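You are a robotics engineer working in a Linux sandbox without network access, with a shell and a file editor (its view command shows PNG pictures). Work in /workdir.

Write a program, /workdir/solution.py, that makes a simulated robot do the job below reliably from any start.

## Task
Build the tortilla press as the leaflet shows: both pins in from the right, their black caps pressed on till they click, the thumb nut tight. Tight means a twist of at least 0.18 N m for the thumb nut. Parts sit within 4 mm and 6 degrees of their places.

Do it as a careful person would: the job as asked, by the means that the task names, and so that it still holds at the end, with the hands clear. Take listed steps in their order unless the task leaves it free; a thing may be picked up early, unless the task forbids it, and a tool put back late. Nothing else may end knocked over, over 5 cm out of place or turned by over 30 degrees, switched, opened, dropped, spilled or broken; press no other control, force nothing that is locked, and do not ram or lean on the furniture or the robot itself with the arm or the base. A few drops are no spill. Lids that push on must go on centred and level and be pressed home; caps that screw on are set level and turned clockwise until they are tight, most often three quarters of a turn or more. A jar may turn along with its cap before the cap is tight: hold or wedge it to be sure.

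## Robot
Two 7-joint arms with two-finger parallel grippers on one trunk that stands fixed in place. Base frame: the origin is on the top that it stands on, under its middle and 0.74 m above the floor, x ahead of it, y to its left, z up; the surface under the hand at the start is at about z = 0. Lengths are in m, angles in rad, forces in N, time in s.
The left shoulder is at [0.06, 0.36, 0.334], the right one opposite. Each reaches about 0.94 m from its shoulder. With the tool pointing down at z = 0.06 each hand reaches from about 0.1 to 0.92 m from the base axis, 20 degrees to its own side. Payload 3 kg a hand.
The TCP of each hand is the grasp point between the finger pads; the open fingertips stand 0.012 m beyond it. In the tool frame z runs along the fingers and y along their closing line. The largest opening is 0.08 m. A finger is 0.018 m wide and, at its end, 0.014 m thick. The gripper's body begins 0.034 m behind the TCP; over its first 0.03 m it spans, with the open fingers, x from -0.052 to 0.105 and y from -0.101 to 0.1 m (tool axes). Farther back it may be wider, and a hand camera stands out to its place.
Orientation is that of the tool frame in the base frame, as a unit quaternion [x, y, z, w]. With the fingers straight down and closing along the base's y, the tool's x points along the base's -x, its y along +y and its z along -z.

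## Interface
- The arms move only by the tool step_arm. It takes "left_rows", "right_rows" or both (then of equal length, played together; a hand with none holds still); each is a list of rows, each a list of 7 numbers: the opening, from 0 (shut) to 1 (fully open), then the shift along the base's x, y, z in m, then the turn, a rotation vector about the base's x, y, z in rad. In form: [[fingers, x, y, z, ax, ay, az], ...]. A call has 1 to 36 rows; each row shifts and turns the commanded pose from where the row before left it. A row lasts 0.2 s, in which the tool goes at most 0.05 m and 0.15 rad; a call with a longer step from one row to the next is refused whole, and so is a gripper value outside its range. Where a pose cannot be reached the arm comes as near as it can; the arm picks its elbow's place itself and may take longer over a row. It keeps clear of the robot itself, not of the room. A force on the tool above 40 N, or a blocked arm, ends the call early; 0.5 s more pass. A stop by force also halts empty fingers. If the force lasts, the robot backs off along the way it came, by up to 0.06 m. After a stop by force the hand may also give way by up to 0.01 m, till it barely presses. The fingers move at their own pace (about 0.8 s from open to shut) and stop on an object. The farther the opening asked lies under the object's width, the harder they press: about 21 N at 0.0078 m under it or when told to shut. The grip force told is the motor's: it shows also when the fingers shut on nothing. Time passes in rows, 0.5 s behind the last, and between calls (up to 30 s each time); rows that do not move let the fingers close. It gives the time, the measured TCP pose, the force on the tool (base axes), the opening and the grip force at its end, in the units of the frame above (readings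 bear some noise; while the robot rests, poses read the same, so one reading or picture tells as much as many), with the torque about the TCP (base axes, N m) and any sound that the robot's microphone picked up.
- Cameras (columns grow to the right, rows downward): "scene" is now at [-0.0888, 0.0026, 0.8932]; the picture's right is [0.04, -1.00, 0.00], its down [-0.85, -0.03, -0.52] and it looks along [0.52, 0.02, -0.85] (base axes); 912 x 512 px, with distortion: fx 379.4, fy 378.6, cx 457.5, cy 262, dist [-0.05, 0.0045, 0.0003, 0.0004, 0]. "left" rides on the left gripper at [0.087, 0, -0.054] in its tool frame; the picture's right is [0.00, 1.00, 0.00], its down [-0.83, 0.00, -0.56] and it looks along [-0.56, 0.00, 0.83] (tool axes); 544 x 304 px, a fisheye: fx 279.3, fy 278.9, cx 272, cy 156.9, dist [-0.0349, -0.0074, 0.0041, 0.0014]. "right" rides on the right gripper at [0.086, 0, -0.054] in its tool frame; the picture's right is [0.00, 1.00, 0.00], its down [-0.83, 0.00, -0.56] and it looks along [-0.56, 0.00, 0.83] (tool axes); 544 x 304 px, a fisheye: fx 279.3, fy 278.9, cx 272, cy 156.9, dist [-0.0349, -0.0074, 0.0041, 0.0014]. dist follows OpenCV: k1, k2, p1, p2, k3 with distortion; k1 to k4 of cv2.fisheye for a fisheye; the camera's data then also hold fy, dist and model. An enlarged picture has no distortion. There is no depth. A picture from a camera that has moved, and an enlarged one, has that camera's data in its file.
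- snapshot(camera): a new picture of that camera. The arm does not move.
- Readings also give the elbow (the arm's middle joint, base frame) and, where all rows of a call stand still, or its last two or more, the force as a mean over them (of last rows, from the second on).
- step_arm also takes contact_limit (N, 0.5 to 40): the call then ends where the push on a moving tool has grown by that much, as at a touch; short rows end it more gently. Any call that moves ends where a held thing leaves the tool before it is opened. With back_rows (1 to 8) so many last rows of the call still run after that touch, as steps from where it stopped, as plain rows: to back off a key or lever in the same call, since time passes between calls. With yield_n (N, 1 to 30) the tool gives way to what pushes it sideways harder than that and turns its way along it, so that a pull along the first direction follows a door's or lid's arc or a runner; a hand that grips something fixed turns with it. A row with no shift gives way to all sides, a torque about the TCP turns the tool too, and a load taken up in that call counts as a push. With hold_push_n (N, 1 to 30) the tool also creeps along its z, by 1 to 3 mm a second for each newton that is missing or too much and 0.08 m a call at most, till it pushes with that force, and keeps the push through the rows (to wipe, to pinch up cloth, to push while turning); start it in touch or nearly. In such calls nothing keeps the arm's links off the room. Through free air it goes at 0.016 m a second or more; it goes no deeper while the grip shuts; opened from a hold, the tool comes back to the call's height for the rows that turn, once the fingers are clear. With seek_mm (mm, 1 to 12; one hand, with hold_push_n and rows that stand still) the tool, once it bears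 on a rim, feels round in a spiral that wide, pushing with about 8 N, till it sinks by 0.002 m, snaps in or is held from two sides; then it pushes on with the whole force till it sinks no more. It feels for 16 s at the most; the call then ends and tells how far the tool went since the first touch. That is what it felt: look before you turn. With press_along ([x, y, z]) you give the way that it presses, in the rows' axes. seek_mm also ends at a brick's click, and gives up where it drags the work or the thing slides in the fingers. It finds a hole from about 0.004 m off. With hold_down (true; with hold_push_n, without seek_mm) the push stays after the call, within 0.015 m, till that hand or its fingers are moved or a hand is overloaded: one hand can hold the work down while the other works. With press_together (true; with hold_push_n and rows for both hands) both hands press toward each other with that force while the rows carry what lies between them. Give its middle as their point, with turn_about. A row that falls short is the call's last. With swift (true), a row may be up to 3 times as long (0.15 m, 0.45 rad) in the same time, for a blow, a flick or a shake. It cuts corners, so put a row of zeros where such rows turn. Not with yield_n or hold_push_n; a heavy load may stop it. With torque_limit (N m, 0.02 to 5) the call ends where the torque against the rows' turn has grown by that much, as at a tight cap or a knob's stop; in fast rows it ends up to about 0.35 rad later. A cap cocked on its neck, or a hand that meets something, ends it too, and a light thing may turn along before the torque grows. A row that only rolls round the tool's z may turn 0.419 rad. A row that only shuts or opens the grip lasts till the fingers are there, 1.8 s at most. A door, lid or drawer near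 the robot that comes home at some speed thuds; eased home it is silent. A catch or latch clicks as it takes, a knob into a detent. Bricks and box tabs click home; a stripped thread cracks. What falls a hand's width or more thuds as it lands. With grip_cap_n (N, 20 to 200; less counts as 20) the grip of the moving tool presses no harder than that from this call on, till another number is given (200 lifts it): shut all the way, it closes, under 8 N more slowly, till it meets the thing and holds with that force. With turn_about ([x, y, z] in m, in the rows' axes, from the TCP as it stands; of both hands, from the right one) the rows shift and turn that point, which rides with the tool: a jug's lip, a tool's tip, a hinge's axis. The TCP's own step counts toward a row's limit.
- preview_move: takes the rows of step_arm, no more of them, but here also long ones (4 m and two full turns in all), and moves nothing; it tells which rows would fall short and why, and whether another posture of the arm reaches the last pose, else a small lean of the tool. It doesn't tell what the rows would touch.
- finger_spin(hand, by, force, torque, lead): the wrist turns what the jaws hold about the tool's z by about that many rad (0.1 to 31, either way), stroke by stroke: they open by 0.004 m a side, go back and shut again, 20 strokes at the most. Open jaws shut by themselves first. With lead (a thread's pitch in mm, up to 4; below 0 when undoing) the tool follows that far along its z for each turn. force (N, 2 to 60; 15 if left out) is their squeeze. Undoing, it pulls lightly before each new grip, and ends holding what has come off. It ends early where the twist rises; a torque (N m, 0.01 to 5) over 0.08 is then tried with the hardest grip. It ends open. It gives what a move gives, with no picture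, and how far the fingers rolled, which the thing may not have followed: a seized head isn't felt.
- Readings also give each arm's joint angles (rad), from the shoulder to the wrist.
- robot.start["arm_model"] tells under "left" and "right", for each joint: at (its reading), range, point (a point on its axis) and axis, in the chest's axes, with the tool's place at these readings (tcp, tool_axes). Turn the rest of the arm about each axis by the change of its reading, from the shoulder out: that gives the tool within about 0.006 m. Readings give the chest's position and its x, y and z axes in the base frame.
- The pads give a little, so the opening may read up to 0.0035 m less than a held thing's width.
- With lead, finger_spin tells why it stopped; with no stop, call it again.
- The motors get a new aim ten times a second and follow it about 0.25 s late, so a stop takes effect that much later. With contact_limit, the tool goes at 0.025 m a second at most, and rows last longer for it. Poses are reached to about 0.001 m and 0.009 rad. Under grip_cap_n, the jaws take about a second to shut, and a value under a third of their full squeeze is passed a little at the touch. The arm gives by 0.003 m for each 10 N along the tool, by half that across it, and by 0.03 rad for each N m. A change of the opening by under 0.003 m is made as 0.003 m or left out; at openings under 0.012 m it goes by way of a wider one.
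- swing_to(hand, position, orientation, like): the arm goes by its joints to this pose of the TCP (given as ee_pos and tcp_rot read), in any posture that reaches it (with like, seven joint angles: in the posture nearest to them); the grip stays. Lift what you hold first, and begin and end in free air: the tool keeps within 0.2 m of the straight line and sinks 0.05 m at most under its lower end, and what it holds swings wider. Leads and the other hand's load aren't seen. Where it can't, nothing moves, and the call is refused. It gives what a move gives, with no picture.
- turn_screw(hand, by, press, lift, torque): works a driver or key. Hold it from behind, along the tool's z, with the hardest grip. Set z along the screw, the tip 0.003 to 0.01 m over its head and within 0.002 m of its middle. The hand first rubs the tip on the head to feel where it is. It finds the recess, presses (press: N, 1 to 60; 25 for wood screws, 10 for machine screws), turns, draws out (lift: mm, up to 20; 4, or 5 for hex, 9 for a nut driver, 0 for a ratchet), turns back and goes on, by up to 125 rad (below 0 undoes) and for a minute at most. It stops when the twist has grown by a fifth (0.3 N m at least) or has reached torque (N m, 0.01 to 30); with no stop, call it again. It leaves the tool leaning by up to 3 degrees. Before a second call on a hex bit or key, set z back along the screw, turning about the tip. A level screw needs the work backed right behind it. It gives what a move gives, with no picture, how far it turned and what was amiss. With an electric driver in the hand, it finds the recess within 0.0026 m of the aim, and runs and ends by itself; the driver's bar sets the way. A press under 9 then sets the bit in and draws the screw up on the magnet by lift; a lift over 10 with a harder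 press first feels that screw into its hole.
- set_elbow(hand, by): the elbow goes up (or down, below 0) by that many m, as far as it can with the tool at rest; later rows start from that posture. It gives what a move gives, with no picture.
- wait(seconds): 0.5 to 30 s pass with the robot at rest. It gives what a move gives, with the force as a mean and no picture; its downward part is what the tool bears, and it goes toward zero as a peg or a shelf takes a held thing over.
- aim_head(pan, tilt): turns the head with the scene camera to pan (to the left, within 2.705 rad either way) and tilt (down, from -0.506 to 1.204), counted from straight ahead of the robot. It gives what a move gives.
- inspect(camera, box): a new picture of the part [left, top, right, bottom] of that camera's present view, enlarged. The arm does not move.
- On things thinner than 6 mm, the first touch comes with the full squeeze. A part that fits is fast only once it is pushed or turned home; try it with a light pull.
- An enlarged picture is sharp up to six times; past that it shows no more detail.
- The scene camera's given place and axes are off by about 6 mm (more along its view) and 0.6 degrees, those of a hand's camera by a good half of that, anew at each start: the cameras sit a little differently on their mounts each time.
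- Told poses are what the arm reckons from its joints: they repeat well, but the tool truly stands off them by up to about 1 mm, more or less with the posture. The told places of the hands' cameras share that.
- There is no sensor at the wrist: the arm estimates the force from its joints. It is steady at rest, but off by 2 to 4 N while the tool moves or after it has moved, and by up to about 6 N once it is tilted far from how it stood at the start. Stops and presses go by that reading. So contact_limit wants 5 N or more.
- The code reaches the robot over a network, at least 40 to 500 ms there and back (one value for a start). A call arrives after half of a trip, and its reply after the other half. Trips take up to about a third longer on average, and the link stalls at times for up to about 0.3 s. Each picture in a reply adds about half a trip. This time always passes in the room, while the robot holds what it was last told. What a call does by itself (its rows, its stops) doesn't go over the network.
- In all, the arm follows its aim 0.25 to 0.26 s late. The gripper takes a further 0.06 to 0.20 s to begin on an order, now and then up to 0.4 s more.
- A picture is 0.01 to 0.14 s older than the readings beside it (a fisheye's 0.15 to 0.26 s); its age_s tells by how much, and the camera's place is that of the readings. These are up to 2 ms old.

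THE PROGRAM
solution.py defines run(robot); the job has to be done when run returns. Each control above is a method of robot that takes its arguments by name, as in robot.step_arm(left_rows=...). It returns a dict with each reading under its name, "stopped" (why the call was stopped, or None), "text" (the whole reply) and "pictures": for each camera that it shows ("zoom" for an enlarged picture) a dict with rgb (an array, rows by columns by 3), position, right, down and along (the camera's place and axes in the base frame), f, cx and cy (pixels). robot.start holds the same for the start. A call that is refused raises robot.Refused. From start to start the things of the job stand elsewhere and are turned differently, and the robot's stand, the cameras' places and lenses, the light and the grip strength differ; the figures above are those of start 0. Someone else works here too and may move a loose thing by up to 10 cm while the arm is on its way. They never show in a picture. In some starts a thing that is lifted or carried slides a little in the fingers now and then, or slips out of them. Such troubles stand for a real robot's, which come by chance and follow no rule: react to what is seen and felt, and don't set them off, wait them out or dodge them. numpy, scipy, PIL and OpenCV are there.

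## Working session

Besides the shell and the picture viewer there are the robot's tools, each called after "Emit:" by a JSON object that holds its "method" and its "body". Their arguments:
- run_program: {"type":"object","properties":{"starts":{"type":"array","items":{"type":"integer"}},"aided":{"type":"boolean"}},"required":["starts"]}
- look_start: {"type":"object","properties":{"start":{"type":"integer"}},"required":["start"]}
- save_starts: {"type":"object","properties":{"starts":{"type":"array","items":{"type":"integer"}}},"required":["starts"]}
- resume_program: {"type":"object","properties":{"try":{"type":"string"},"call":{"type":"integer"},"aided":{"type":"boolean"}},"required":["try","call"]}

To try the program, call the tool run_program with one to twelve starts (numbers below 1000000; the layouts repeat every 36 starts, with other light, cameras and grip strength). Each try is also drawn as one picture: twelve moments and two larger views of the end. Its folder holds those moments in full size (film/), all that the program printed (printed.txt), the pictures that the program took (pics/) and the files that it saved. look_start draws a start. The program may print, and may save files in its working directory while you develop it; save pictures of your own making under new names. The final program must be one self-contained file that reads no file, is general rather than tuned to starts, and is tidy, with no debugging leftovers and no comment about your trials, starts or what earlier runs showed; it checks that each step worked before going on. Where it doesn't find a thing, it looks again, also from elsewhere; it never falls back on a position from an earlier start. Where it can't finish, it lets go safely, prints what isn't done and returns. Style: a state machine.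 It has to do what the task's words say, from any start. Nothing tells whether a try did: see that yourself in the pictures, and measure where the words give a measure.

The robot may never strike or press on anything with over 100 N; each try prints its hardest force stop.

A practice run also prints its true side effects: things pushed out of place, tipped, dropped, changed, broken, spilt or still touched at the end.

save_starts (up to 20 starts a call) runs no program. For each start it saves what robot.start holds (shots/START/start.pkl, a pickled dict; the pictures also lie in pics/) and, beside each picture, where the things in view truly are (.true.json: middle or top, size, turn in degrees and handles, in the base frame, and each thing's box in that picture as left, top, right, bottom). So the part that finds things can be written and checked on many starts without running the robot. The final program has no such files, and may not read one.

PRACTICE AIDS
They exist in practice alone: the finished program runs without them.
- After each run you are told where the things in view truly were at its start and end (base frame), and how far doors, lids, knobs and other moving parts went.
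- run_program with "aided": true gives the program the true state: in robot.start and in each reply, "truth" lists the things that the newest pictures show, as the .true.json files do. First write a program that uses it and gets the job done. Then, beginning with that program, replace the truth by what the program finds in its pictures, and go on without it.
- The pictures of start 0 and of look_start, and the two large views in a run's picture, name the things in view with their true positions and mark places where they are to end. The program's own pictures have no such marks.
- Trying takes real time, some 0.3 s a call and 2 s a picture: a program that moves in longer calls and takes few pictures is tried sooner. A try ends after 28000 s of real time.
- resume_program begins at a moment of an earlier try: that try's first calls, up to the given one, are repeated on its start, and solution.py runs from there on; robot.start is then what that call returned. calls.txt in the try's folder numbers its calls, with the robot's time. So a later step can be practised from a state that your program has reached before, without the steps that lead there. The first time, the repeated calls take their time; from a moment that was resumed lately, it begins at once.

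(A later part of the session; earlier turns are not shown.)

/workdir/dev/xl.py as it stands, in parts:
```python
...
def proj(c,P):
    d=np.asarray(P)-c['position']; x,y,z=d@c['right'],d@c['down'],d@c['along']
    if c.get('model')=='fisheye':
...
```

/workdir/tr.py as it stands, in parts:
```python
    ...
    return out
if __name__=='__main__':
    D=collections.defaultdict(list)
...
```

View /workdir/v/a.png

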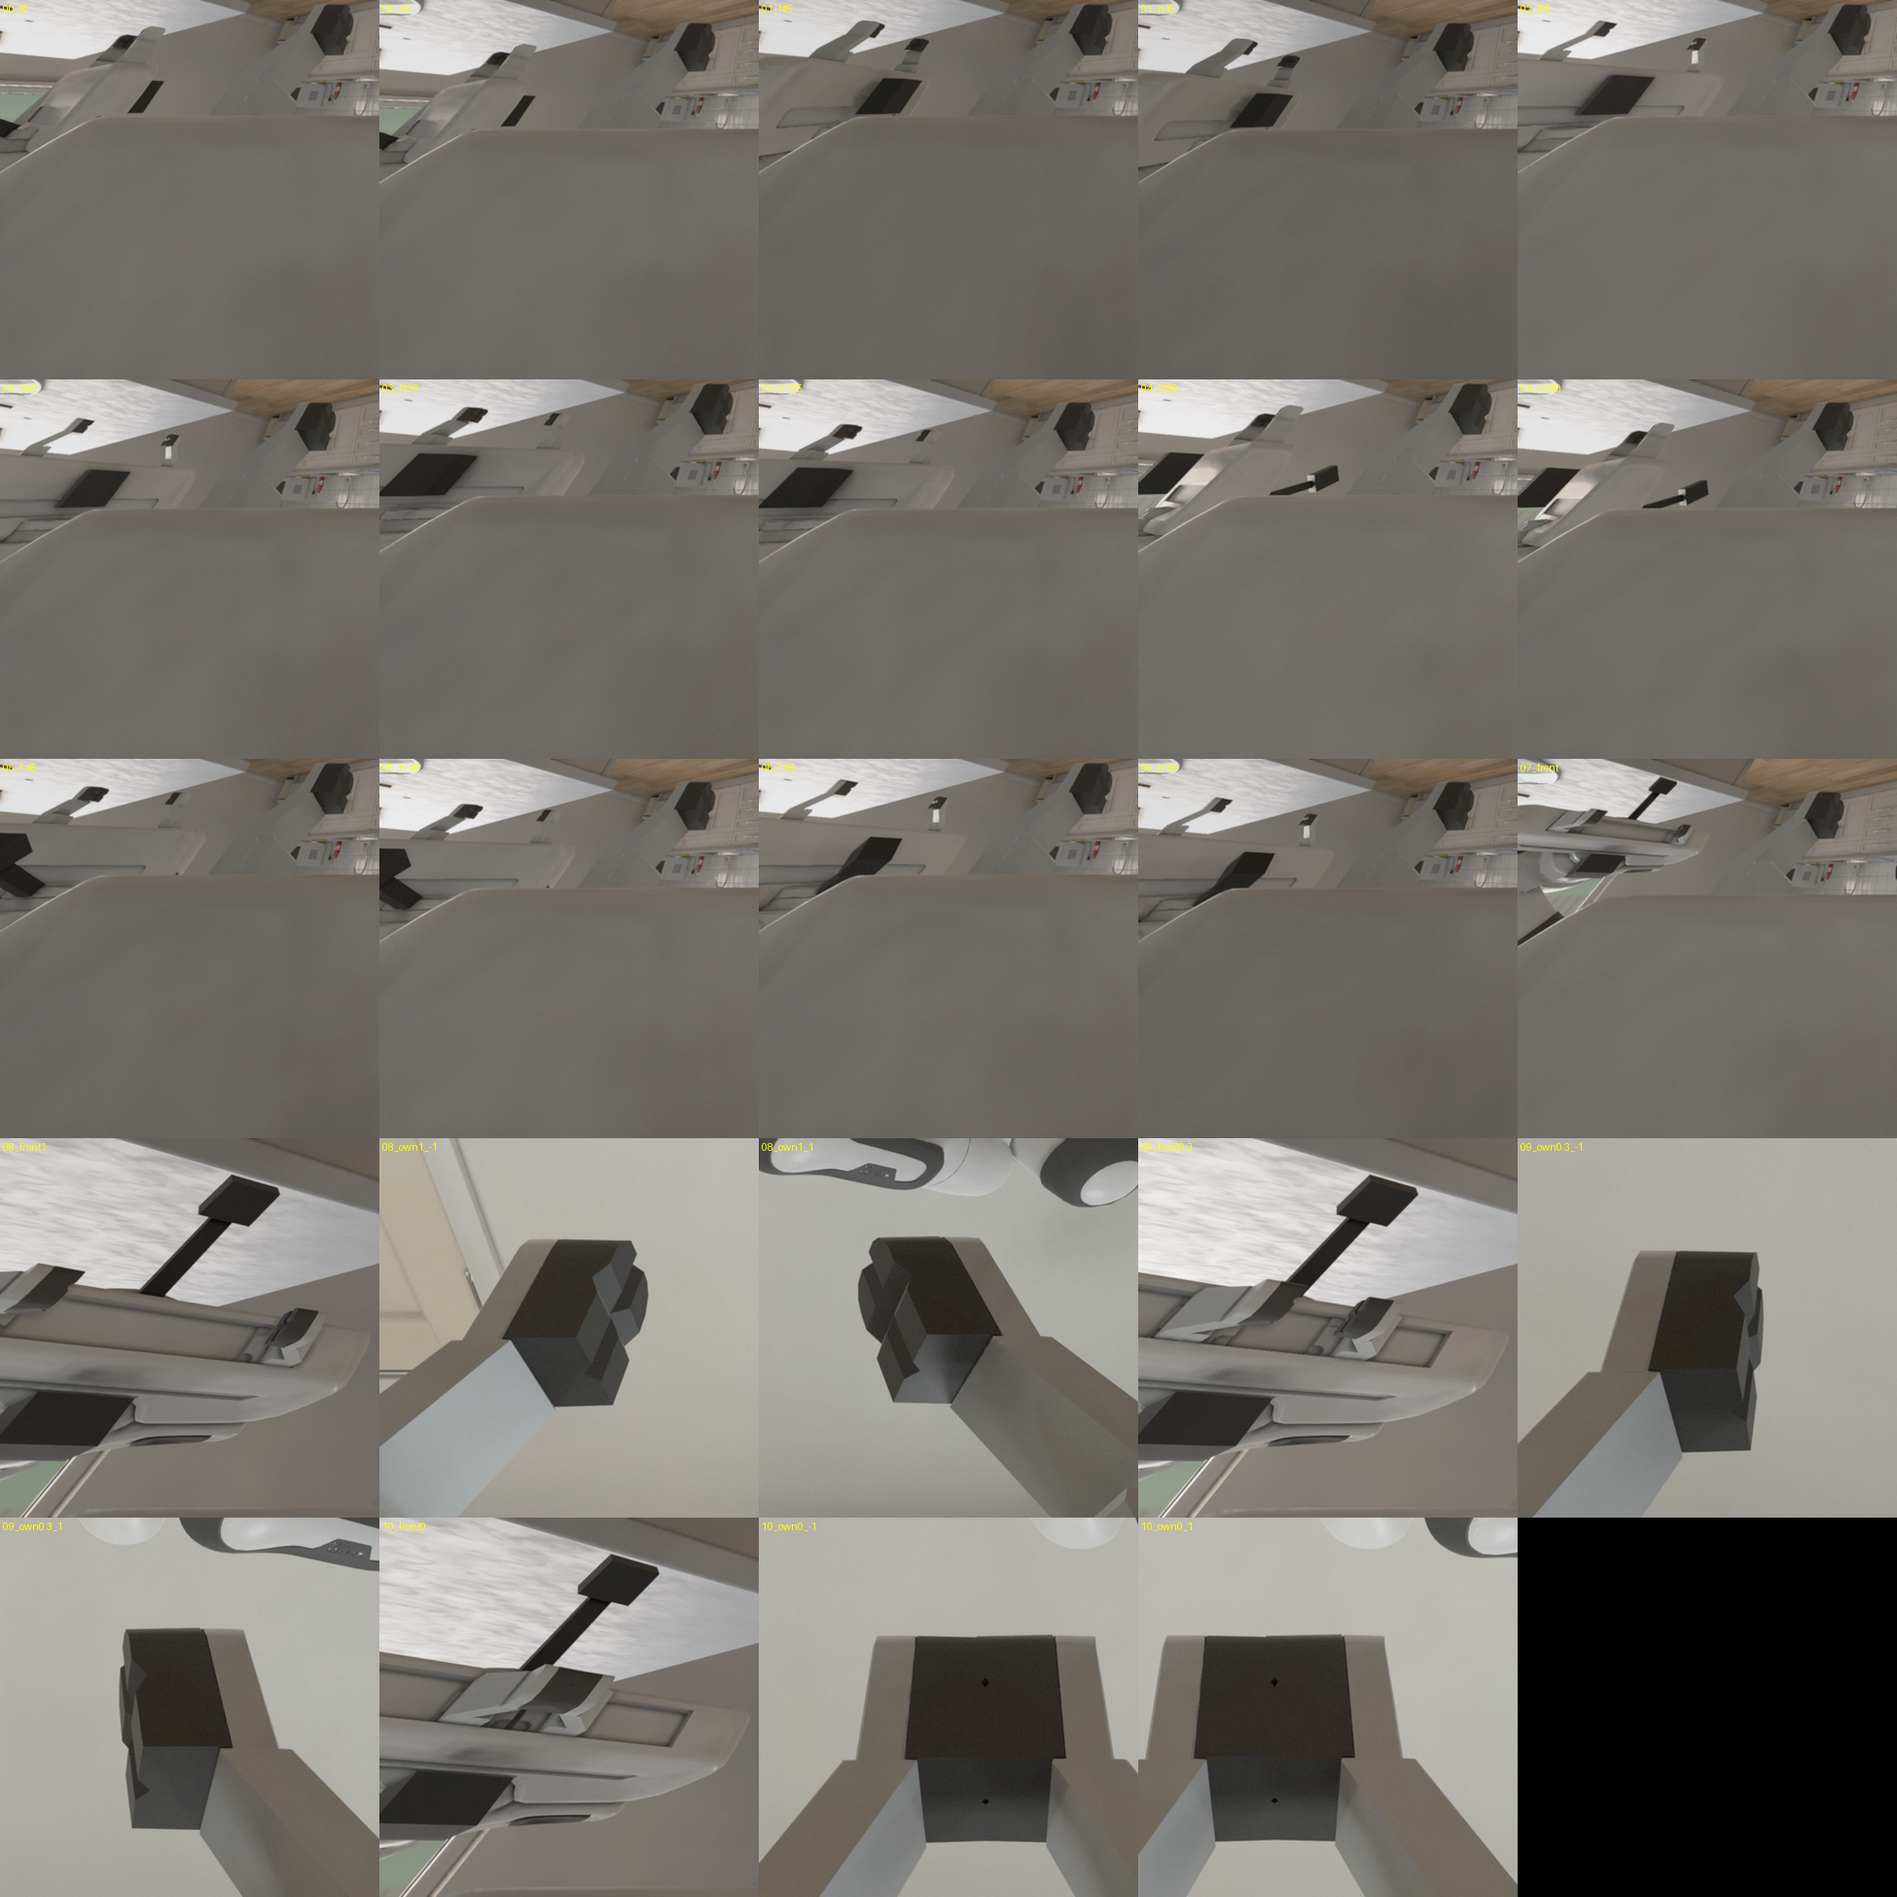

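View /workdir/v/b.png

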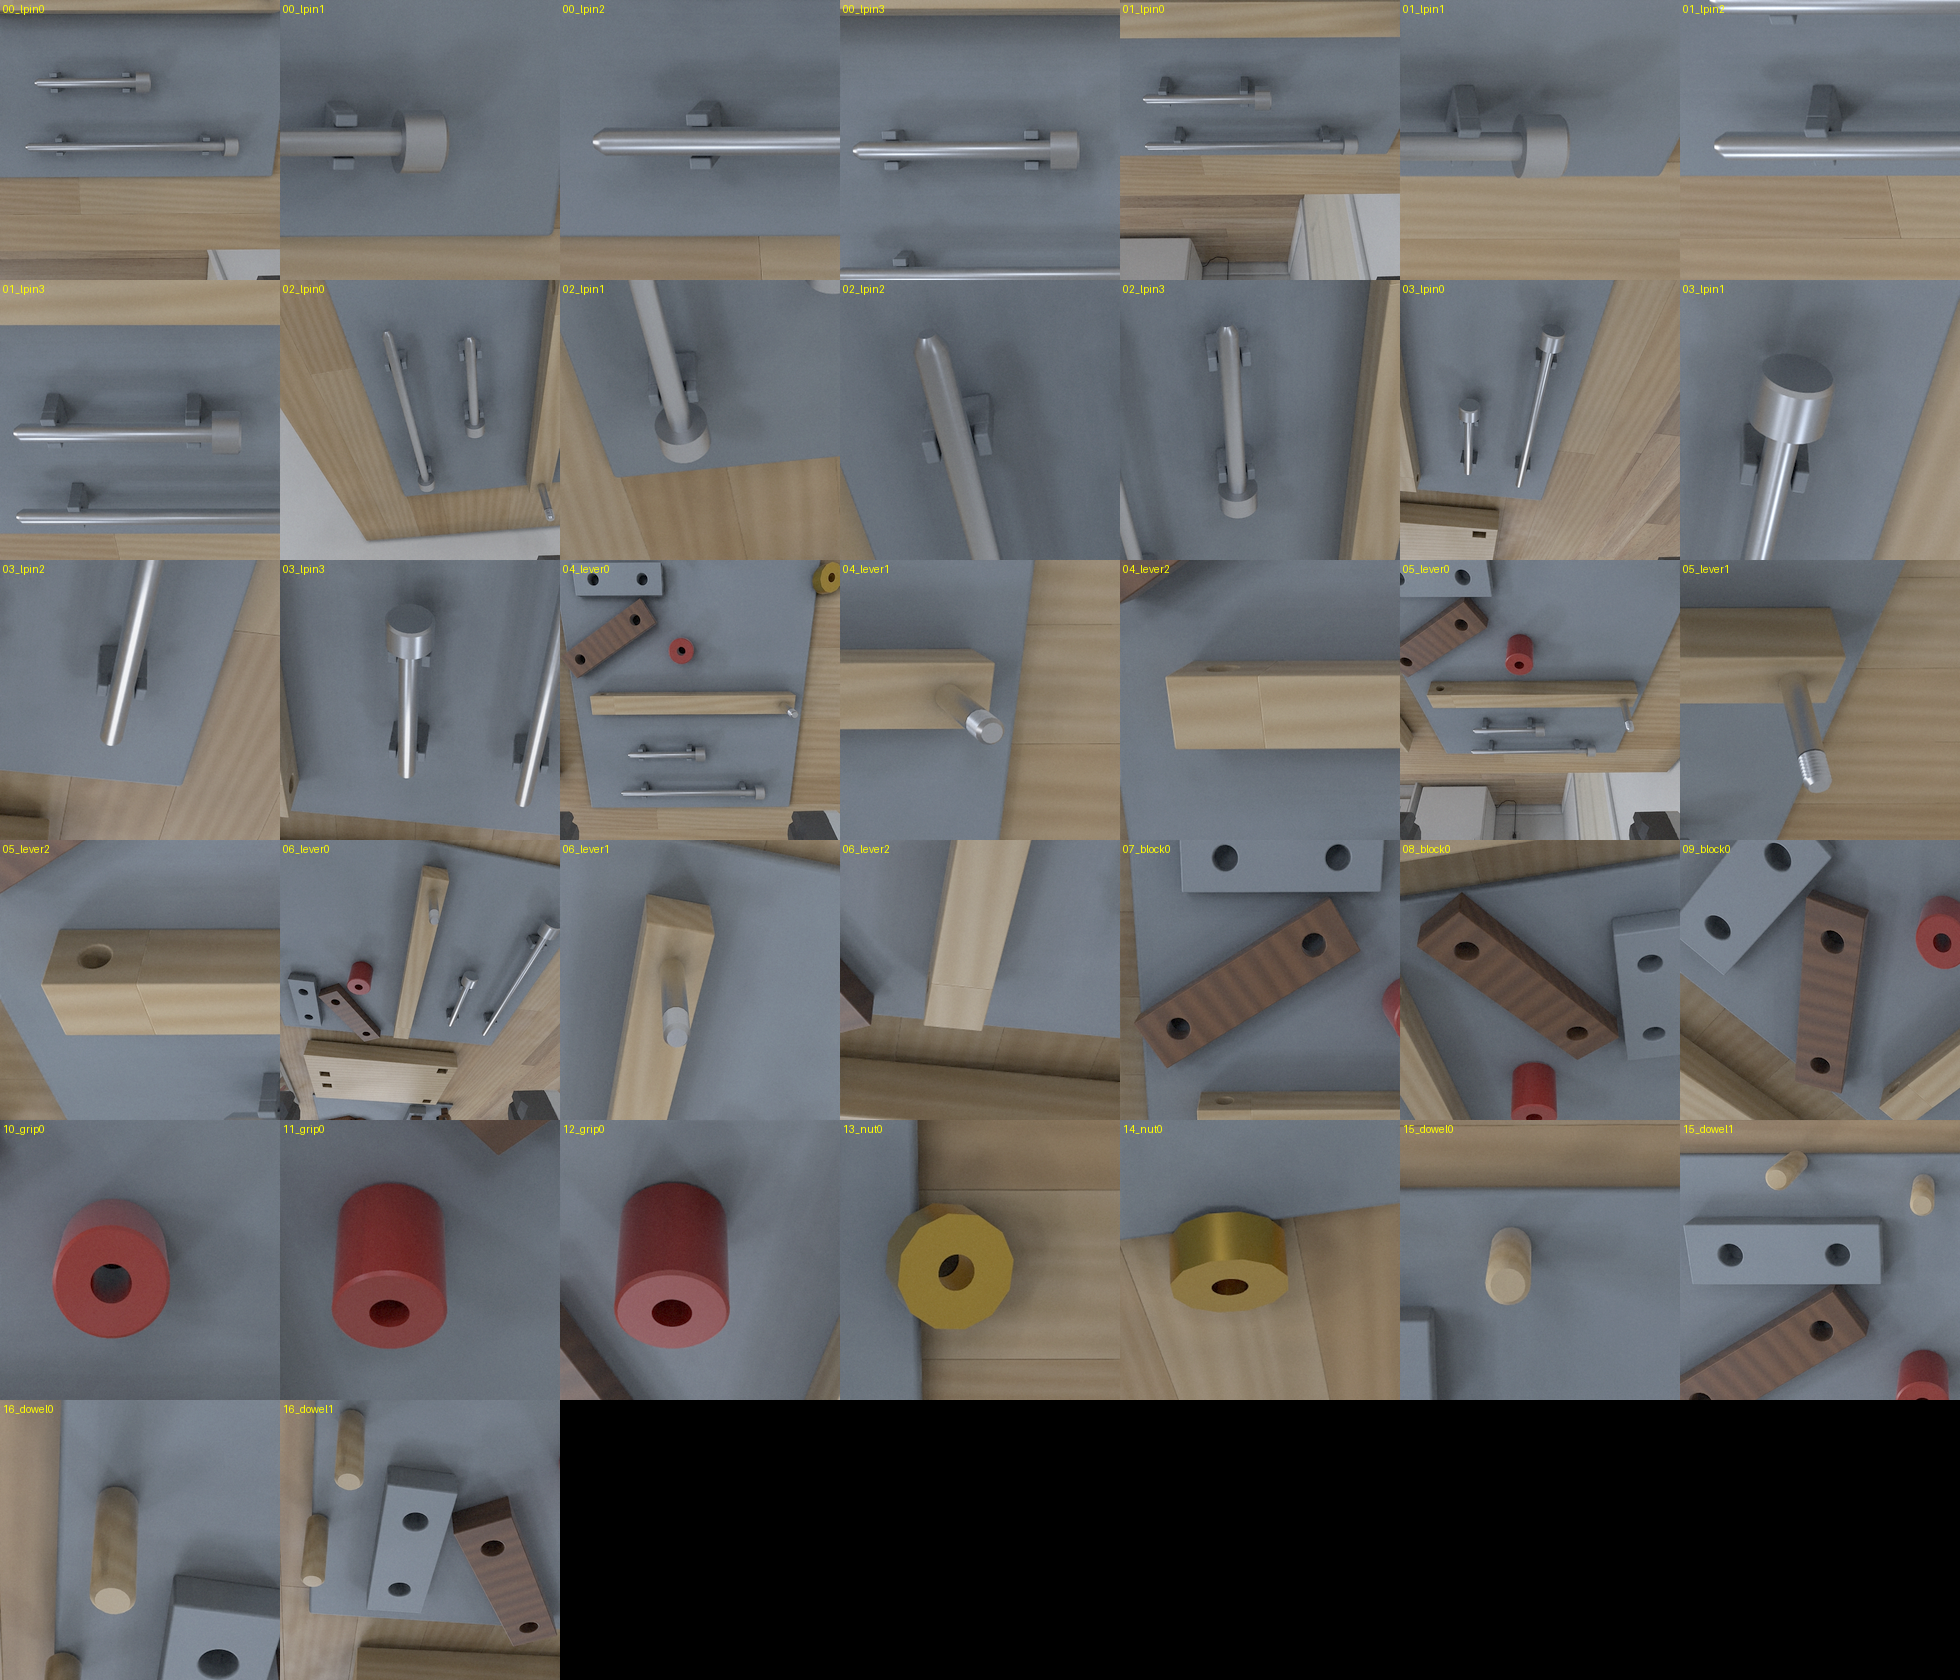

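View /workdir/v/c.png

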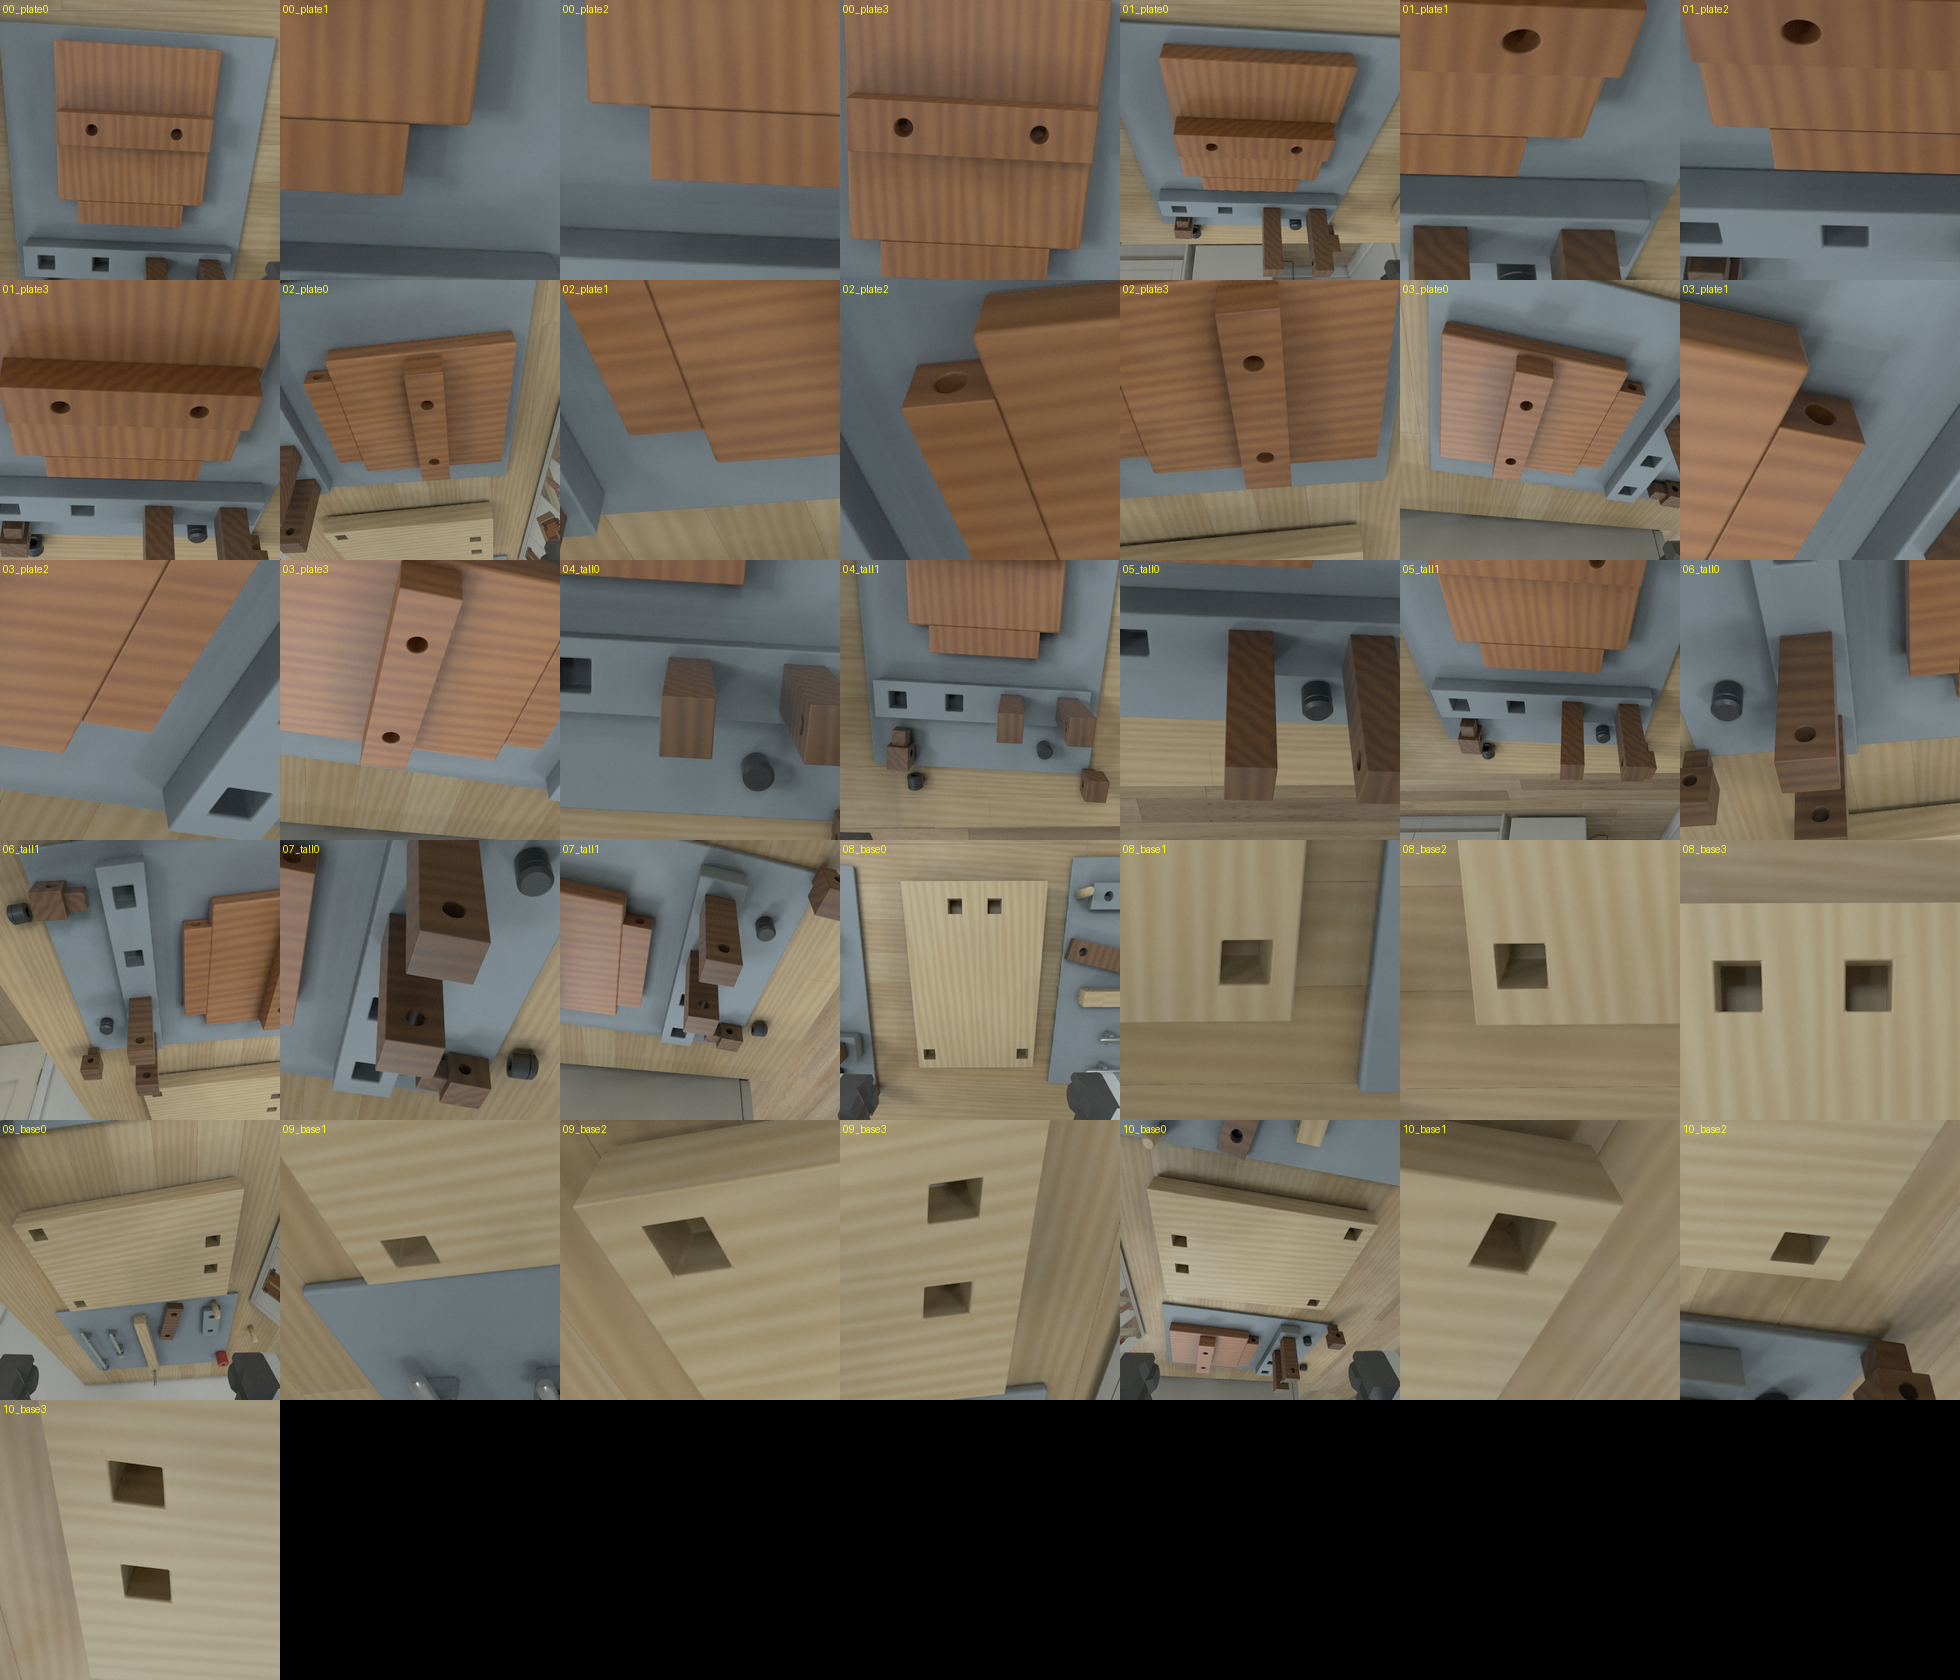

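```bash
cd /workdir; mkdir -p src; cat > src/10_geometry.py <<'E'
import itertools
from collections import namedtuple

import cv2
import numpy as np
from scipy.spatial.transform import Rotation

MM = 1e-3
DEG = np.pi / 180
X, Y, Z = np.eye(3)


# ---------------------------------------------------------------- geometry

def unit(v):
    return v / np.maximum(np.linalg.norm(v, axis=-1, keepdims=True), 1e-12)


def turn(vector):
    """Rotation matrix of a rotation vector."""
    return cv2.Rodrigues(np.asarray(vector, float))[0]


def turn_vector(rotation):
    return Rotation.from_matrix(rotation).as_rotvec()


def frame(position=(0, 0, 0), rotation=None):
    pose = np.eye(4)
    pose[:3, 3] = position
    if rotation is not None:
        pose[:3, :3] = rotation
    return pose


def spin(axis, angle):
    return frame(rotation=turn(axis * angle))


def inverse(pose):
    return frame(-pose[:3, :3].T @ pose[:3, 3], pose[:3, :3].T)


def apply(pose, points):
    return np.asarray(points, float) @ pose[:3, :3].T + pose[:3, 3]


def shifted(pose, shift):
    return frame(pose[:3, 3] + shift, pose[:3, :3])


def nudged(pose, step):
    """The pose shifted by step[:3] and turned about its own origin by step[3:]."""
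    return frame(pose[:3, 3] + step[:3], turn(step[3:]) @ pose[:3, :3])


def step_between(start, end):
    return np.r_[end[:3, 3] - start[:3, 3], turn_vector(end[:3, :3] @ start[:3, :3].T)]


def angle_between(a, b):
    return np.arccos(np.clip(unit(a) @ unit(b), -1, 1))


def turn_onto(a, b):
    """The shortest rotation that takes direction a to direction b."""
    axis = np.cross(a, b)
    if np.linalg.norm(axis) < 1e-9:
        axis = np.cross(a, X if abs(a[0]) < 0.9 else Y)
    return turn(unit(axis) * angle_between(a, b))


def cross(a, b):
    return a[..., [1, 2, 0]] * b[..., [2, 0, 1]] - a[..., [2, 0, 1]] * b[..., [1, 2, 0]]


class Solids:
    """A set of boxes and cylinders (along their own z), for sight and collision tests."""

    def __init__(self, poses=(), halves=(), rounds=()):
        self.poses = np.array(poses, float).reshape(-1, 4, 4)
        self.halves = np.array(halves, float).reshape(-1, 3)
        self.rounds = np.array(rounds, bool)

    def __len__(self):
        return len(self.rounds)

    @staticmethod
    def join(sets):
        sets = [Solids(), *sets]
        return Solids(*(np.concatenate([getattr(s, name) for s in sets])
                        for name in ('poses', 'halves', 'rounds')))

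    def moved(self, pose):
        return Solids(pose @ self.poses, self.halves, self.rounds)

    def grown(self, margin):
        return Solids(self.poses, self.halves + margin, self.rounds)

    def pick(self, which):
        return Solids(self.poses[which], self.halves[which], self.rounds[which])

    def local(self, points):
        return (points[None] - self.poses[:, None, :3, 3]) @ self.poses[:, :3, :3]

    def distances(self, points):
        """Signed distance from each solid (rows) to each point (columns)."""
        q = np.abs(self.local(points))
        q[self.rounds, :, 0] = np.hypot(q[self.rounds, :, 0], q[self.rounds, :, 1])
        q[self.rounds, :, 1] = -1
        q -= self.halves[:, None]
        a, b, c = q[..., 0], q[..., 1], q[..., 2]
        outside = np.sqrt(np.maximum(a, 0) ** 2 + np.maximum(b, 0) ** 2 + np.maximum(c, 0) ** 2)
        return outside + np.minimum(np.maximum(np.maximum(a, b), c), 0)

    def near(self, point, reach):
        return self.pick(self.distances(np.array([point]))[:, 0] < reach)

    def hide(self, points, eye):
        """Which points are hidden from the eye."""
        if not len(self) or not len(points):
            return np.zeros(len(points), bool)
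        middle = points.mean(0)
        spread = np.linalg.norm(points - middle, axis=1).max()
        centres = self.poses[:, :3, 3] - middle
        sight = eye - middle
        along = np.clip(centres @ sight / (sight @ sight), 0, 1)
        aside = np.linalg.norm(centres - along[:, None] * sight, axis=1)
        close = self.pick(aside < spread + np.linalg.norm(self.halves, axis=1))
        start = close.local(points)
        ray = close.local(eye[None]) - start
        ray[np.abs(ray) < 1e-9] = 1e-9
        half = close.halves[:, None]
        first, second = (-half - start) / ray, (half - start) / ray
        low, high = np.minimum(first, second), np.maximum(first, second)
        enter = np.maximum(np.maximum(low[..., 0], low[..., 1]), np.maximum(low[..., 2], 0))
        leave = np.minimum(np.minimum(high[..., 0], high[..., 1]), np.minimum(high[..., 2], 1))
        hit = enter < leave
        r = close.rounds
        flat, way = start[r, :, :2], ray[r, :, :2]
        nearest = np.clip(-(flat * way).sum(2) / (way * way).sum(2), enter[r], leave[r])
        hit[r] &= np.linalg.norm(flat + nearest[..., None] * way, axis=2) < close.halves[r, :1]
        return hit.any(0)


class Shape:
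    """A rigid model: solids, sample points on its edges and on its skin. Sizes are given in mm."""

    def __init__(self, spacing):
        self.spacing = spacing
        self.solids = Solids()
        self.edges = np.zeros((0, 4, 3))
        self.sides = np.zeros((0, 4))
        self.skin = np.zeros((0, 2, 3))
        self.hulls = []

    def count(self, length, spacing=None):
        return max(2, int(round(length) / (spacing or self.spacing) + 0.5))

    def add_edges(self, points, tangents, first, second):
        parts = np.broadcast_arrays(np.asarray(points) * MM, tangents, first, second)
        self.edges = np.concatenate([self.edges, np.stack(parts, 1)])

    def add_skin(self, points, normals):
        parts = np.broadcast_arrays(np.asarray(points) * MM, normals)
        self.skin = np.concatenate([self.skin, np.stack(parts, 1)])

    def add_solid(self, centre, half, is_round, rotation=None):
        solid = Solids([frame(np.array(centre) * MM, rotation)], [np.array(half) * MM], [is_round])
        self.solids = Solids.join([self.solids, solid])

    def line(self, start, end, first, second):
        start, end = np.array(start, float), np.array(end, float)
        n = self.count(np.linalg.norm(end - start))
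        points = start + (np.arange(n)[:, None] + 0.5) / n * (end - start)
        self.add_edges(points, unit(end - start), first, second)
        return self

    def box(self, xs, ys, zs, drawn=True):
        bounds = np.array([xs, ys, zs], float)
        centre, half = bounds.mean(1), np.abs(np.diff(bounds)[:, 0]) / 2
        self.add_solid(centre, half, False)
        self.hulls.append((centre + half * list(itertools.product((-1, 1), repeat=3))) * MM)
        for i in range(3):
            j, k = (i + 1) % 3, (i + 2) % 3
            a, b, c = np.eye(3)[[i, j, k]]
            if drawn:
                for s, t in itertools.product((-1, 1), repeat=2):
                    middle = centre + s * half[j] * b + t * half[k] * c
                    self.line(middle - half[i] * a, middle + half[i] * a, s * b, t * c)
            u, v = (np.linspace(-1, 1, self.count(2 * half[m], 2.5 * self.spacing) + 1) * half[m]
                    for m in (j, k))
            grid = (u[:, None, None] * b + v[None, :, None] * c).reshape(-1, 3)
            for s in (-1, 1):
                self.add_skin(centre + s * half[i] * a + grid, s * a)
        return self

    def ring(self, radius, least=12):
        n = max(least, self.count(2 * np.pi * radius))
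        angles = (np.arange(n) + 0.5) * 2 * np.pi / n
        return np.stack([np.cos(angles), np.sin(angles), np.zeros(n)], 1)

    def hole(self, centre, normal, diameter):
        radial = self.ring(diameter / 2, 20) @ turn_onto(Z, normal).T
        self.add_edges(centre + radial * diameter / 2, np.cross(normal, radial), normal, normal)
        return self

    def square_hole(self, centre, width):
        corners = centre + width / 2 * np.array([[1, 1, 0], [-1, 1, 0], [-1, -1, 0], [1, -1, 0]])
        for i in range(4):
            self.line(corners[i - 1], corners[i], Z, Z)
        return self

    def lathe(self, profile, at=(0, 0)):
        """A turned solid along z; the profile lists (radius, height) from the bottom up."""
        at = np.r_[at, 0.0]
        profile = np.array([(0, profile[0][1]), *profile, (0, profile[-1][1])], float)
        run = np.diff(profile, axis=0)
        normals = unit(np.stack([run[:, 1], -run[:, 0]], 1))
        hull = []
        for (radius, height), below, above in zip(profile[1:-1], normals, normals[1:]):
            radial = self.ring(radius)
            self.add_edges(at + radial * radius + height * Z, np.cross(Z, radial),
                           radial * below[0] + Z * below[1], radial * above[0] + Z * above[1])
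            hull.append(at + self.ring(0) * radius + height * Z)
        self.hulls.append(np.concatenate(hull) * MM)
        for (r0, z0), (r1, z1), normal in zip(profile, profile[1:], normals):
            for f in np.linspace(0, 1, self.count(np.hypot(r1 - r0, z1 - z0), 2.5 * self.spacing)):
                radial = self.ring(0)
                self.add_skin(at + radial * (r0 + f * (r1 - r0)) + (z0 + f * (z1 - z0)) * Z,
                              radial * normal[0] + Z * normal[1])
            if z1 > z0:
                radius = min(r0, r1)
                self.add_solid(at + (z0 + z1) / 2 * Z, (radius, radius, (z1 - z0) / 2), True)
                n = self.count(z1 - z0)
                f = (np.arange(n)[:, None] + 0.5) / n
                points = ((1 - f) * (r0, z0) + f * (r1, z1)) * MM
                self.sides = np.concatenate([self.sides, np.c_[points, np.tile(normal, (n, 1))]])
                self.lathe_at = at * MM
        return self

    def outline(self, eye):
        """Edge points that face the eye (own frame): points, tangents, and outward
        normals, which are zero where the edge isn't part of the silhouette."""
        points, tangents, first, second = self.edges.transpose(1, 0, 2)
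        sight = unit(eye - points)
        a, b = (sight * first).sum(1), (sight * second).sum(1)
        keep = np.maximum(a, b) > 0.1
        outward = (first + second) * (np.minimum(a, b) < 0)[:, None]
        found = [(points[keep], tangents[keep], outward[keep])]
        if len(self.sides):
            eye = eye - self.lathe_at
            radius, height, nr, nz = self.sides.T
            cosine = (radius - nz * (eye[2] - height) / nr) / max(np.hypot(*eye[:2]), 1e-6)
            keep = np.abs(cosine) < 0.98
            radius, height, nr, nz = self.sides[keep].T[:, :, None]
            for sign in (-1, 1):
                angle = np.arctan2(eye[1], eye[0]) + sign * np.arccos(cosine[keep])
                radial = np.stack([np.cos(angle), np.sin(angle), 0 * angle], 1)
                found.append((self.lathe_at + radial * radius + Z * height,
                              Z * nr - radial * nz, radial * nr + Z * nz))
        return tuple(np.concatenate(column) for column in zip(*found))
E
cat > src/30_fit.py <<'E'


# ---------------------------------------------------------------- fitting models to pictures

def information(shift, rotation):
    """Inverse covariance of a pose from its spreads in position and in angle."""
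    return np.diag(1 / np.r_[np.broadcast_to(shift, 3), np.broadcast_to(rotation, 3)] ** 2)


class Estimate:
    """A pose that a fit may adjust, with what was believed about it beforehand."""

    def __init__(self, pose=None, shape=None, shift=1.0, rotation=1.0):
        self.pose = np.eye(4) if pose is None else pose
        self.shape = shape
        self.believe(shift, rotation)

    def believe(self, shift, rotation):
        self.prior, self.info = self.pose, information(shift, rotation)
        return self

    @property
    def position(self):
        return self.pose[:3, 3]

    @property
    def solids(self):
        return self.shape.solids.moved(self.pose)


class View:
    """An enlarged picture. `mount` corrects the camera's seat, `stance` the arm's reckoning;
    `screen` holds the solids of the robot that may hide things."""

    def __init__(self, picture, mount, stance, screen):
        self.rgb = picture['rgb']
        axes = np.array([picture['right'], picture['down'], picture['along']]).T
        self.told = frame(picture['position'], Rotation.from_matrix(axes).as_matrix())
        self.f, self.centre = picture['f'], np.array([picture['cx'], picture['cy']]) - 0.5
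        self.size = np.array(self.rgb.shape[1::-1])
        self.mount, self.stance, self.screen = mount, stance, screen
        self.layers = {}

    @property
    def pose(self):
        seated = self.told @ self.mount.pose
        return frame(seated[:3, 3] + self.stance.position, self.stance.pose[:3, :3] @ seated[:3, :3])

    @property
    def eye(self):
        return self.pose[:3, 3]

    def project(self, points):
        pose = self.pose
        local = (points - pose[:3, 3]) @ pose[:3, :3]
        return self.f * local[..., :2] / np.maximum(local[..., 2:], 1e-3) + self.centre

    def contains(self, pixels, margin=2):
        return ((pixels > margin) & (pixels < self.size - 1 - margin)).all(-1)

    def rays(self, pixels):
        local = np.c_[(pixels - self.centre) / self.f, np.ones(len(pixels))]
        return unit(local @ self.pose[:3, :3].T)

    def on_level(self, pixels, height):
        rays = self.rays(pixels)
        return self.eye + rays * ((height - self.eye[2]) / np.minimum(rays[:, 2:], -1e-3))

    def scale(self, point):
        """Pixels per metre at that point."""
        pose = self.pose
        return self.f / max((point - pose[:3, 3]) @ pose[:3, 2], 0.02)

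    def layer(self, blur):
        """Brightness and two hue channels, all logarithmic, smoothed by that many pixels."""
        if blur not in self.layers:
            smooth = cv2.GaussianBlur(self.rgb.astype(np.float32), (0, 0), blur)
            mix = np.array([[0.3, 0.5, 0.2], [1.5, -1.5, 0], [0, 1.5, -1.5]], np.float32)
            self.layers[blur] = cv2.transform(np.log(smooth + 12), mix)
        return self.layers[blur]


Trace = namedtuple('Trace', 'points normals outer')


def trace(view, body, screen):
    """The edges of a body that the view shows: points in the body's frame, their
    normals in the picture, and which of them lie on the silhouette."""
    eye = view.eye
    local, tangents, outward = body.shape.outline(apply(inverse(body.pose), eye))
    points = apply(body.pose, local)
    pixels = view.project(points)
    keep = np.flatnonzero(view.contains(pixels, 3))
    hiding = Solids.join([body.solids.grown(-0.15 * MM), screen])
    keep = keep[~hiding.hide(points[keep] + 0.4 * MM * unit(eye - points[keep]), eye)]
    points, pixels, axes = points[keep], pixels[keep], body.pose[:3, :3].T
    along = unit(view.project(points + 0.1 * MM * tangents[keep] @ axes) - pixels)
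    normals = along[:, ::-1] * (1, -1)
    side = ((view.project(points + 0.1 * MM * outward[keep] @ axes) - pixels) * normals).sum(1)
    normals[side < 0] *= -1
    return Trace(local[keep], normals, outward[keep].any(1))


def find_edges(view, pixels, normals, reach):
    """Search along each normal for the likeliest edge: its offset in pixels and its strength (0 to 1)."""
    pitch, blur = (1.0, 1.0) if reach <= 14 else (2.0, 2.0)
    n = int(np.ceil(reach / pitch)) + 2
    offsets = np.arange(-n, n + 1) * pitch
    line = pixels[:, None] + offsets[None, :, None] * normals[:, None]
    aside = 2 * pitch * normals[:, None, ::-1] * (1, -1)
    places = np.concatenate([line - aside, line, line + aside]).astype(np.float32)
    profile = cv2.remap(view.layer(blur), places, None, cv2.INTER_LINEAR, borderMode=cv2.BORDER_REPLICATE)
    profile = profile.reshape(3, len(pixels), -1, 3).sum(0) / 3
    change = profile[:, 2:] - profile[:, :-2]
    slope = np.sqrt(np.einsum('ijk,ijk->ij', change, change))
    before, here, after = slope[:, :-2], slope[:, 1:-1], slope[:, 2:]
    strength = here ** 2 / (here ** 2 + EDGE_CONTRAST ** 2) * ((here >= before) & (here > after))
    merit = strength * here ** 0.25 * np.exp(-0.5 * (offsets[2:-2] / (0.6 * reach)) ** 2)
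    best = np.arange(len(pixels)), merit.argmax(1)
    bend = np.minimum(before[best] - 2 * here[best] + after[best], -1e-9)
    fraction = np.clip(0.5 * (before[best] - after[best]) / bend, -0.5, 0.5)
    return offsets[2:-2][best[1]] + pitch * fraction, strength[best]


EDGE_CONTRAST = 0.06
EDGE_SPREAD = 0.5
EDGE_COUNT = 40
Match = namedtuple('Match', 'view body rides', defaults=(False,))


def fit(matches, free, screen, reaches, steps=2):
    """Adjust the `free` estimates until the bodies' edges lie on those in the views.

    `reaches` are the shrinking search distances in metres. A match that `rides` moves with its
    camera. Returns the covariance of the free estimates."""
    slots = {id(e): slice(6 * i, 6 * i + 6) for i, e in enumerate(free)}
    bodies = list({id(m.body): m.body for m in matches}.values())
    hessian = np.eye(6 * len(free))
    for stage, reach in enumerate(reaches):
        if stage % 2 == 0:
            traces = [trace(m.view, m.body, Solids.join(
                [screen] + ([] if m.rides == 'finger' else [m.view.screen])
                + [b.solids for b in bodies if b is not m.body])) for m in matches]
        for _ in range(steps):
            hessian, gradient = np.zeros((2, 6 * len(free), 6 * len(free)))
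            gradient = gradient[0]
            for estimate in free:
                slot = slots[id(estimate)]
                hessian[slot, slot] += estimate.info
                gradient[slot] += estimate.info @ step_between(estimate.pose, estimate.prior)
            for (view, body, rides), edges in zip(matches, traces):
                if len(edges.points) < 4:
                    continue
                camera = view.pose
                axes, eye = camera[:3, :3], camera[:3, 3]
                points = apply(body.pose, edges.points)
                local = (points - eye) @ axes
                flat = local[:, :2] / local[:, 2:]
                scale = view.f / np.median(local[:, 2])
                span = np.clip(reach * scale, 2.0, 60.0)
                offset, strength = find_edges(view, view.f * flat + view.centre, edges.normals, span)
                weight = strength / (1 + (offset / max(0.3 * span, 0.8)) ** 2) ** 2
                weight *= min(1, EDGE_COUNT / max(weight.sum(), 1)) / max(EDGE_SPREAD, 0.08 * span) ** 2
                pull = view.f / local[:, 2:] * np.c_[edges.normals, -(edges.normals * flat).sum(1)]
                world = pull @ axes.T
                rows = np.zeros((len(points), len(gradient)))
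                if id(body) in slots:
                    rows[:, slots[id(body)]] = np.c_[world, cross(points - body.position, world)]
                if id(view.stance) in slots and not rides:
                    rows[:, slots[id(view.stance)]] = -np.c_[world, cross(points - eye, world)]
                if id(view.mount) in slots:
                    rows[:, slots[id(view.mount)]] = -np.c_[pull, cross(local, pull)]
                hessian += rows.T @ (rows * weight[:, None])
                gradient += rows.T @ (weight * offset)
            change = np.linalg.solve(hessian, gradient)
            for estimate in free:
                estimate.pose = nudged(estimate.pose, change[slots[id(estimate)]])
    return np.linalg.inv(hessian)
E
cat > build.py <<'E'
import glob,sys
src=''.join(open(f).read() for f in sorted(glob.glob('/workdir/src/*.py')))
open('/workdir/dev/sol.py','w').write(src)
if len(sys.argv)>1:
    extra='' if sys.argv[1]=='-' else '\n\n'+open(sys.argv[1]).read()
    open('/workdir/solution.py','w').write(src+extra)
E
python3 build.py
cat > dev/dv.py <<'E'
import sys; sys.path.insert(0,'/workdir/dev'); sys.path.insert(0,'/workdir')
from sol import *
import pickle, time, glob
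from PIL import Image, ImageDraw
np.set_printoptions(precision=3,suppress=True,linewidth=160)
def overlay(view,bodies,screen=None,k=1,gamma=0.7,crop=None):
    im=(255*(view.rgb/255.)**gamma).astype(np.uint8)
    im=cv2.resize(im,None,fx=k,fy=k,interpolation=cv2.INTER_CUBIC)
    for b in bodies:
        t=trace(view,b,Solids.join([screen or Solids()]+[o.solids for o in bodies if o is not b]))
        if not len(t.points): continue
        for p,o in zip(view.project(apply(b.pose,t.points)),t.outer):
            cv2.circle(im,tuple(int(v) for v in np.round(((p+.5)*k-.5)*16)),14,(0,255,0) if o else (0,200,255),-1,cv2.LINE_AA,4)
    return im
def sheet(ims,path,cols=4,size=480,names=None):
    h=max(int(size*i.shape[0]/i.shape[1]) for i in ims)
    out=Image.new('RGB',(cols*size,h*((len(ims)+cols-1)//cols)))
    for i,a in enumerate(ims):
        a=Image.fromarray(a).resize((size,int(size*a.shape[0]/a.shape[1])),Image.LANCZOS)
        ImageDraw.Draw(a).text((3,3),str(names[i] if names else i),fill='yellow')
        out.paste(a,(size*(i%cols),h*(i//cols)))
    out.save(path)
E
cat > dev/meas.py <<'E'
from dv import *
def load(run):
    L=pickle.load(open(f'/workdir/runs/{run}/log.pkl','rb')); m=Estimate(None,None,4*MM,0.5*DEG); st={}; V={}
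    for l in L:
        key=tuple(np.round(l['pic']['position'],3))
        s=st.setdefault(key,Estimate(None,None,0.5*MM,0.03*DEG))
        V[l['name']]=View(l['pic'],m,s,Solids())
    return V,m,list(st.values())
def dims(make,d,poses,views,free,extra=[],rounds=4,fixed=(),reach0=4):
    # alternate: joint GN with numeric derivative on dims
    keys=[k for k in d if k not in fixed]
    for it in range(rounds):
        shape=make(d)
        for b in poses: b.shape=shape
        M=[Match(v,b) for b in poses for v in views]
        fit(M+extra,poses+free,Solids(),[reach0*MM,reach0*MM,2*MM,1*MM,.6*MM] if it==0 else [1*MM,.5*MM])
        shapes=[make({**d,k:d[k]+1e-3}) for k in keys]
        nk=len(keys); n=nk+6*len(M); H=np.eye(n)*1e-3; g=np.zeros(n); H[:nk,:nk]=np.eye(nk)*0.3
        for i,(v,b,_) in enumerate(M):
            t=trace(v,b,Solids())
            if len(t.points)<5: continue
            eye=apply(inverse(b.pose),v.eye); all0=shape.outline(eye)[0]
            idx=np.argmin(np.linalg.norm(all0[None]-t.points[:,None],axis=2),axis=1)
            P=apply(b.pose,t.points); px=v.project(P); span=max(2.5,(2.0 if it<2 else 0.6)*MM*v.scale(P.mean(0)))
            off,s=find_edges(v,px,t.normals,span); w=s/(1+(off/(0.5*span))**2)**2
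            J=np.zeros((len(P),n))
            for j,sh in enumerate(shapes):
                a=sh.outline(eye)[0]
                if len(a)==len(all0): J[:,j]=((v.project(apply(b.pose,a[idx]))-px)*t.normals).sum(1)/1e-3
            bi=poses.index(b)
            for j in range(6):
                e=np.zeros(6); e[j]=1e-6
                J[:,nk+6*bi+j]=((v.project(apply(nudged(b.pose,e),t.points))-px)*t.normals).sum(1)/1e-3
            H+=J.T@(J*w[:,None]); g+=J.T@(w*off)
        x=np.linalg.solve(H,g); sd=np.sqrt(np.diag(np.linalg.inv(H)))
        for j,k in enumerate(keys): d[k]+=x[j]
        for bi,b in enumerate(poses): b.pose=nudged(b.pose,x[nk+6*bi:nk+6*bi+6]*1e-3)
    print({k:f'{d[k]:.2f}({sd[j]:.2f})' for j,k in enumerate(keys)})
    for b in poses: b.shape=make(d); print('  pose',b.position*1000,turn_vector(b.pose[:3,:3])/DEG)
    return d
def base(d):
    s=Shape(2).box((-d['L'],d['L']),(-d['W'],d['W']),(0,32))
    for y in(-1,1):
        s.square_hole(np.array([d['xs'],y*d['ys'],32]),d['ws']); s.square_hole(np.array([d['xt'],y*d['yt'],32]),d['wt'])
    return s
if __name__=='__main__':
    V,m,st=load('007_start5')
    vs=[v for n,v in V.items() if 'base' in n]
    b=Estimate(frame([0.48,0.024,0]),None,0.5*MM,0.1*DEG)
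    dims(base,dict(L=125,W=85,xs=106,ys=67,ws=17,xt=-100,yt=23,wt=17),[b],vs,[m]+st,rounds=6,fixed=('L','W'),reach0=6)
    print(m.position*1000,turn_vector(m.pose[:3,:3])/DEG,[s.position*1000 for s in st[-3:]])
    sheet([overlay(v,[b]) for v in vs],'/workdir/v/a.png')
E
cd dev; time python3 meas.py
```

```text
{'xs': '106.02(0.04)', 'ys': '68.04(0.03)', 'ws': '16.95(0.05)', 'xt': '-99.70(0.03)', 'yt': '23.18(0.04)', 'wt': '17.07(0.04)'}
  pose [479.919  24.464  -0.204] [-0.079  0.041 -0.271]
[ 0.79   4.447 -0.087] [0.236 0.515 0.428] [array([-0.07 , -1.592,  1.196]), array([0.944, 0.516, 0.641]), array([-0.136, -0.736,  0.028])]
real	0m5.246s
user	0m6.781s
sys	0m0.380s
```

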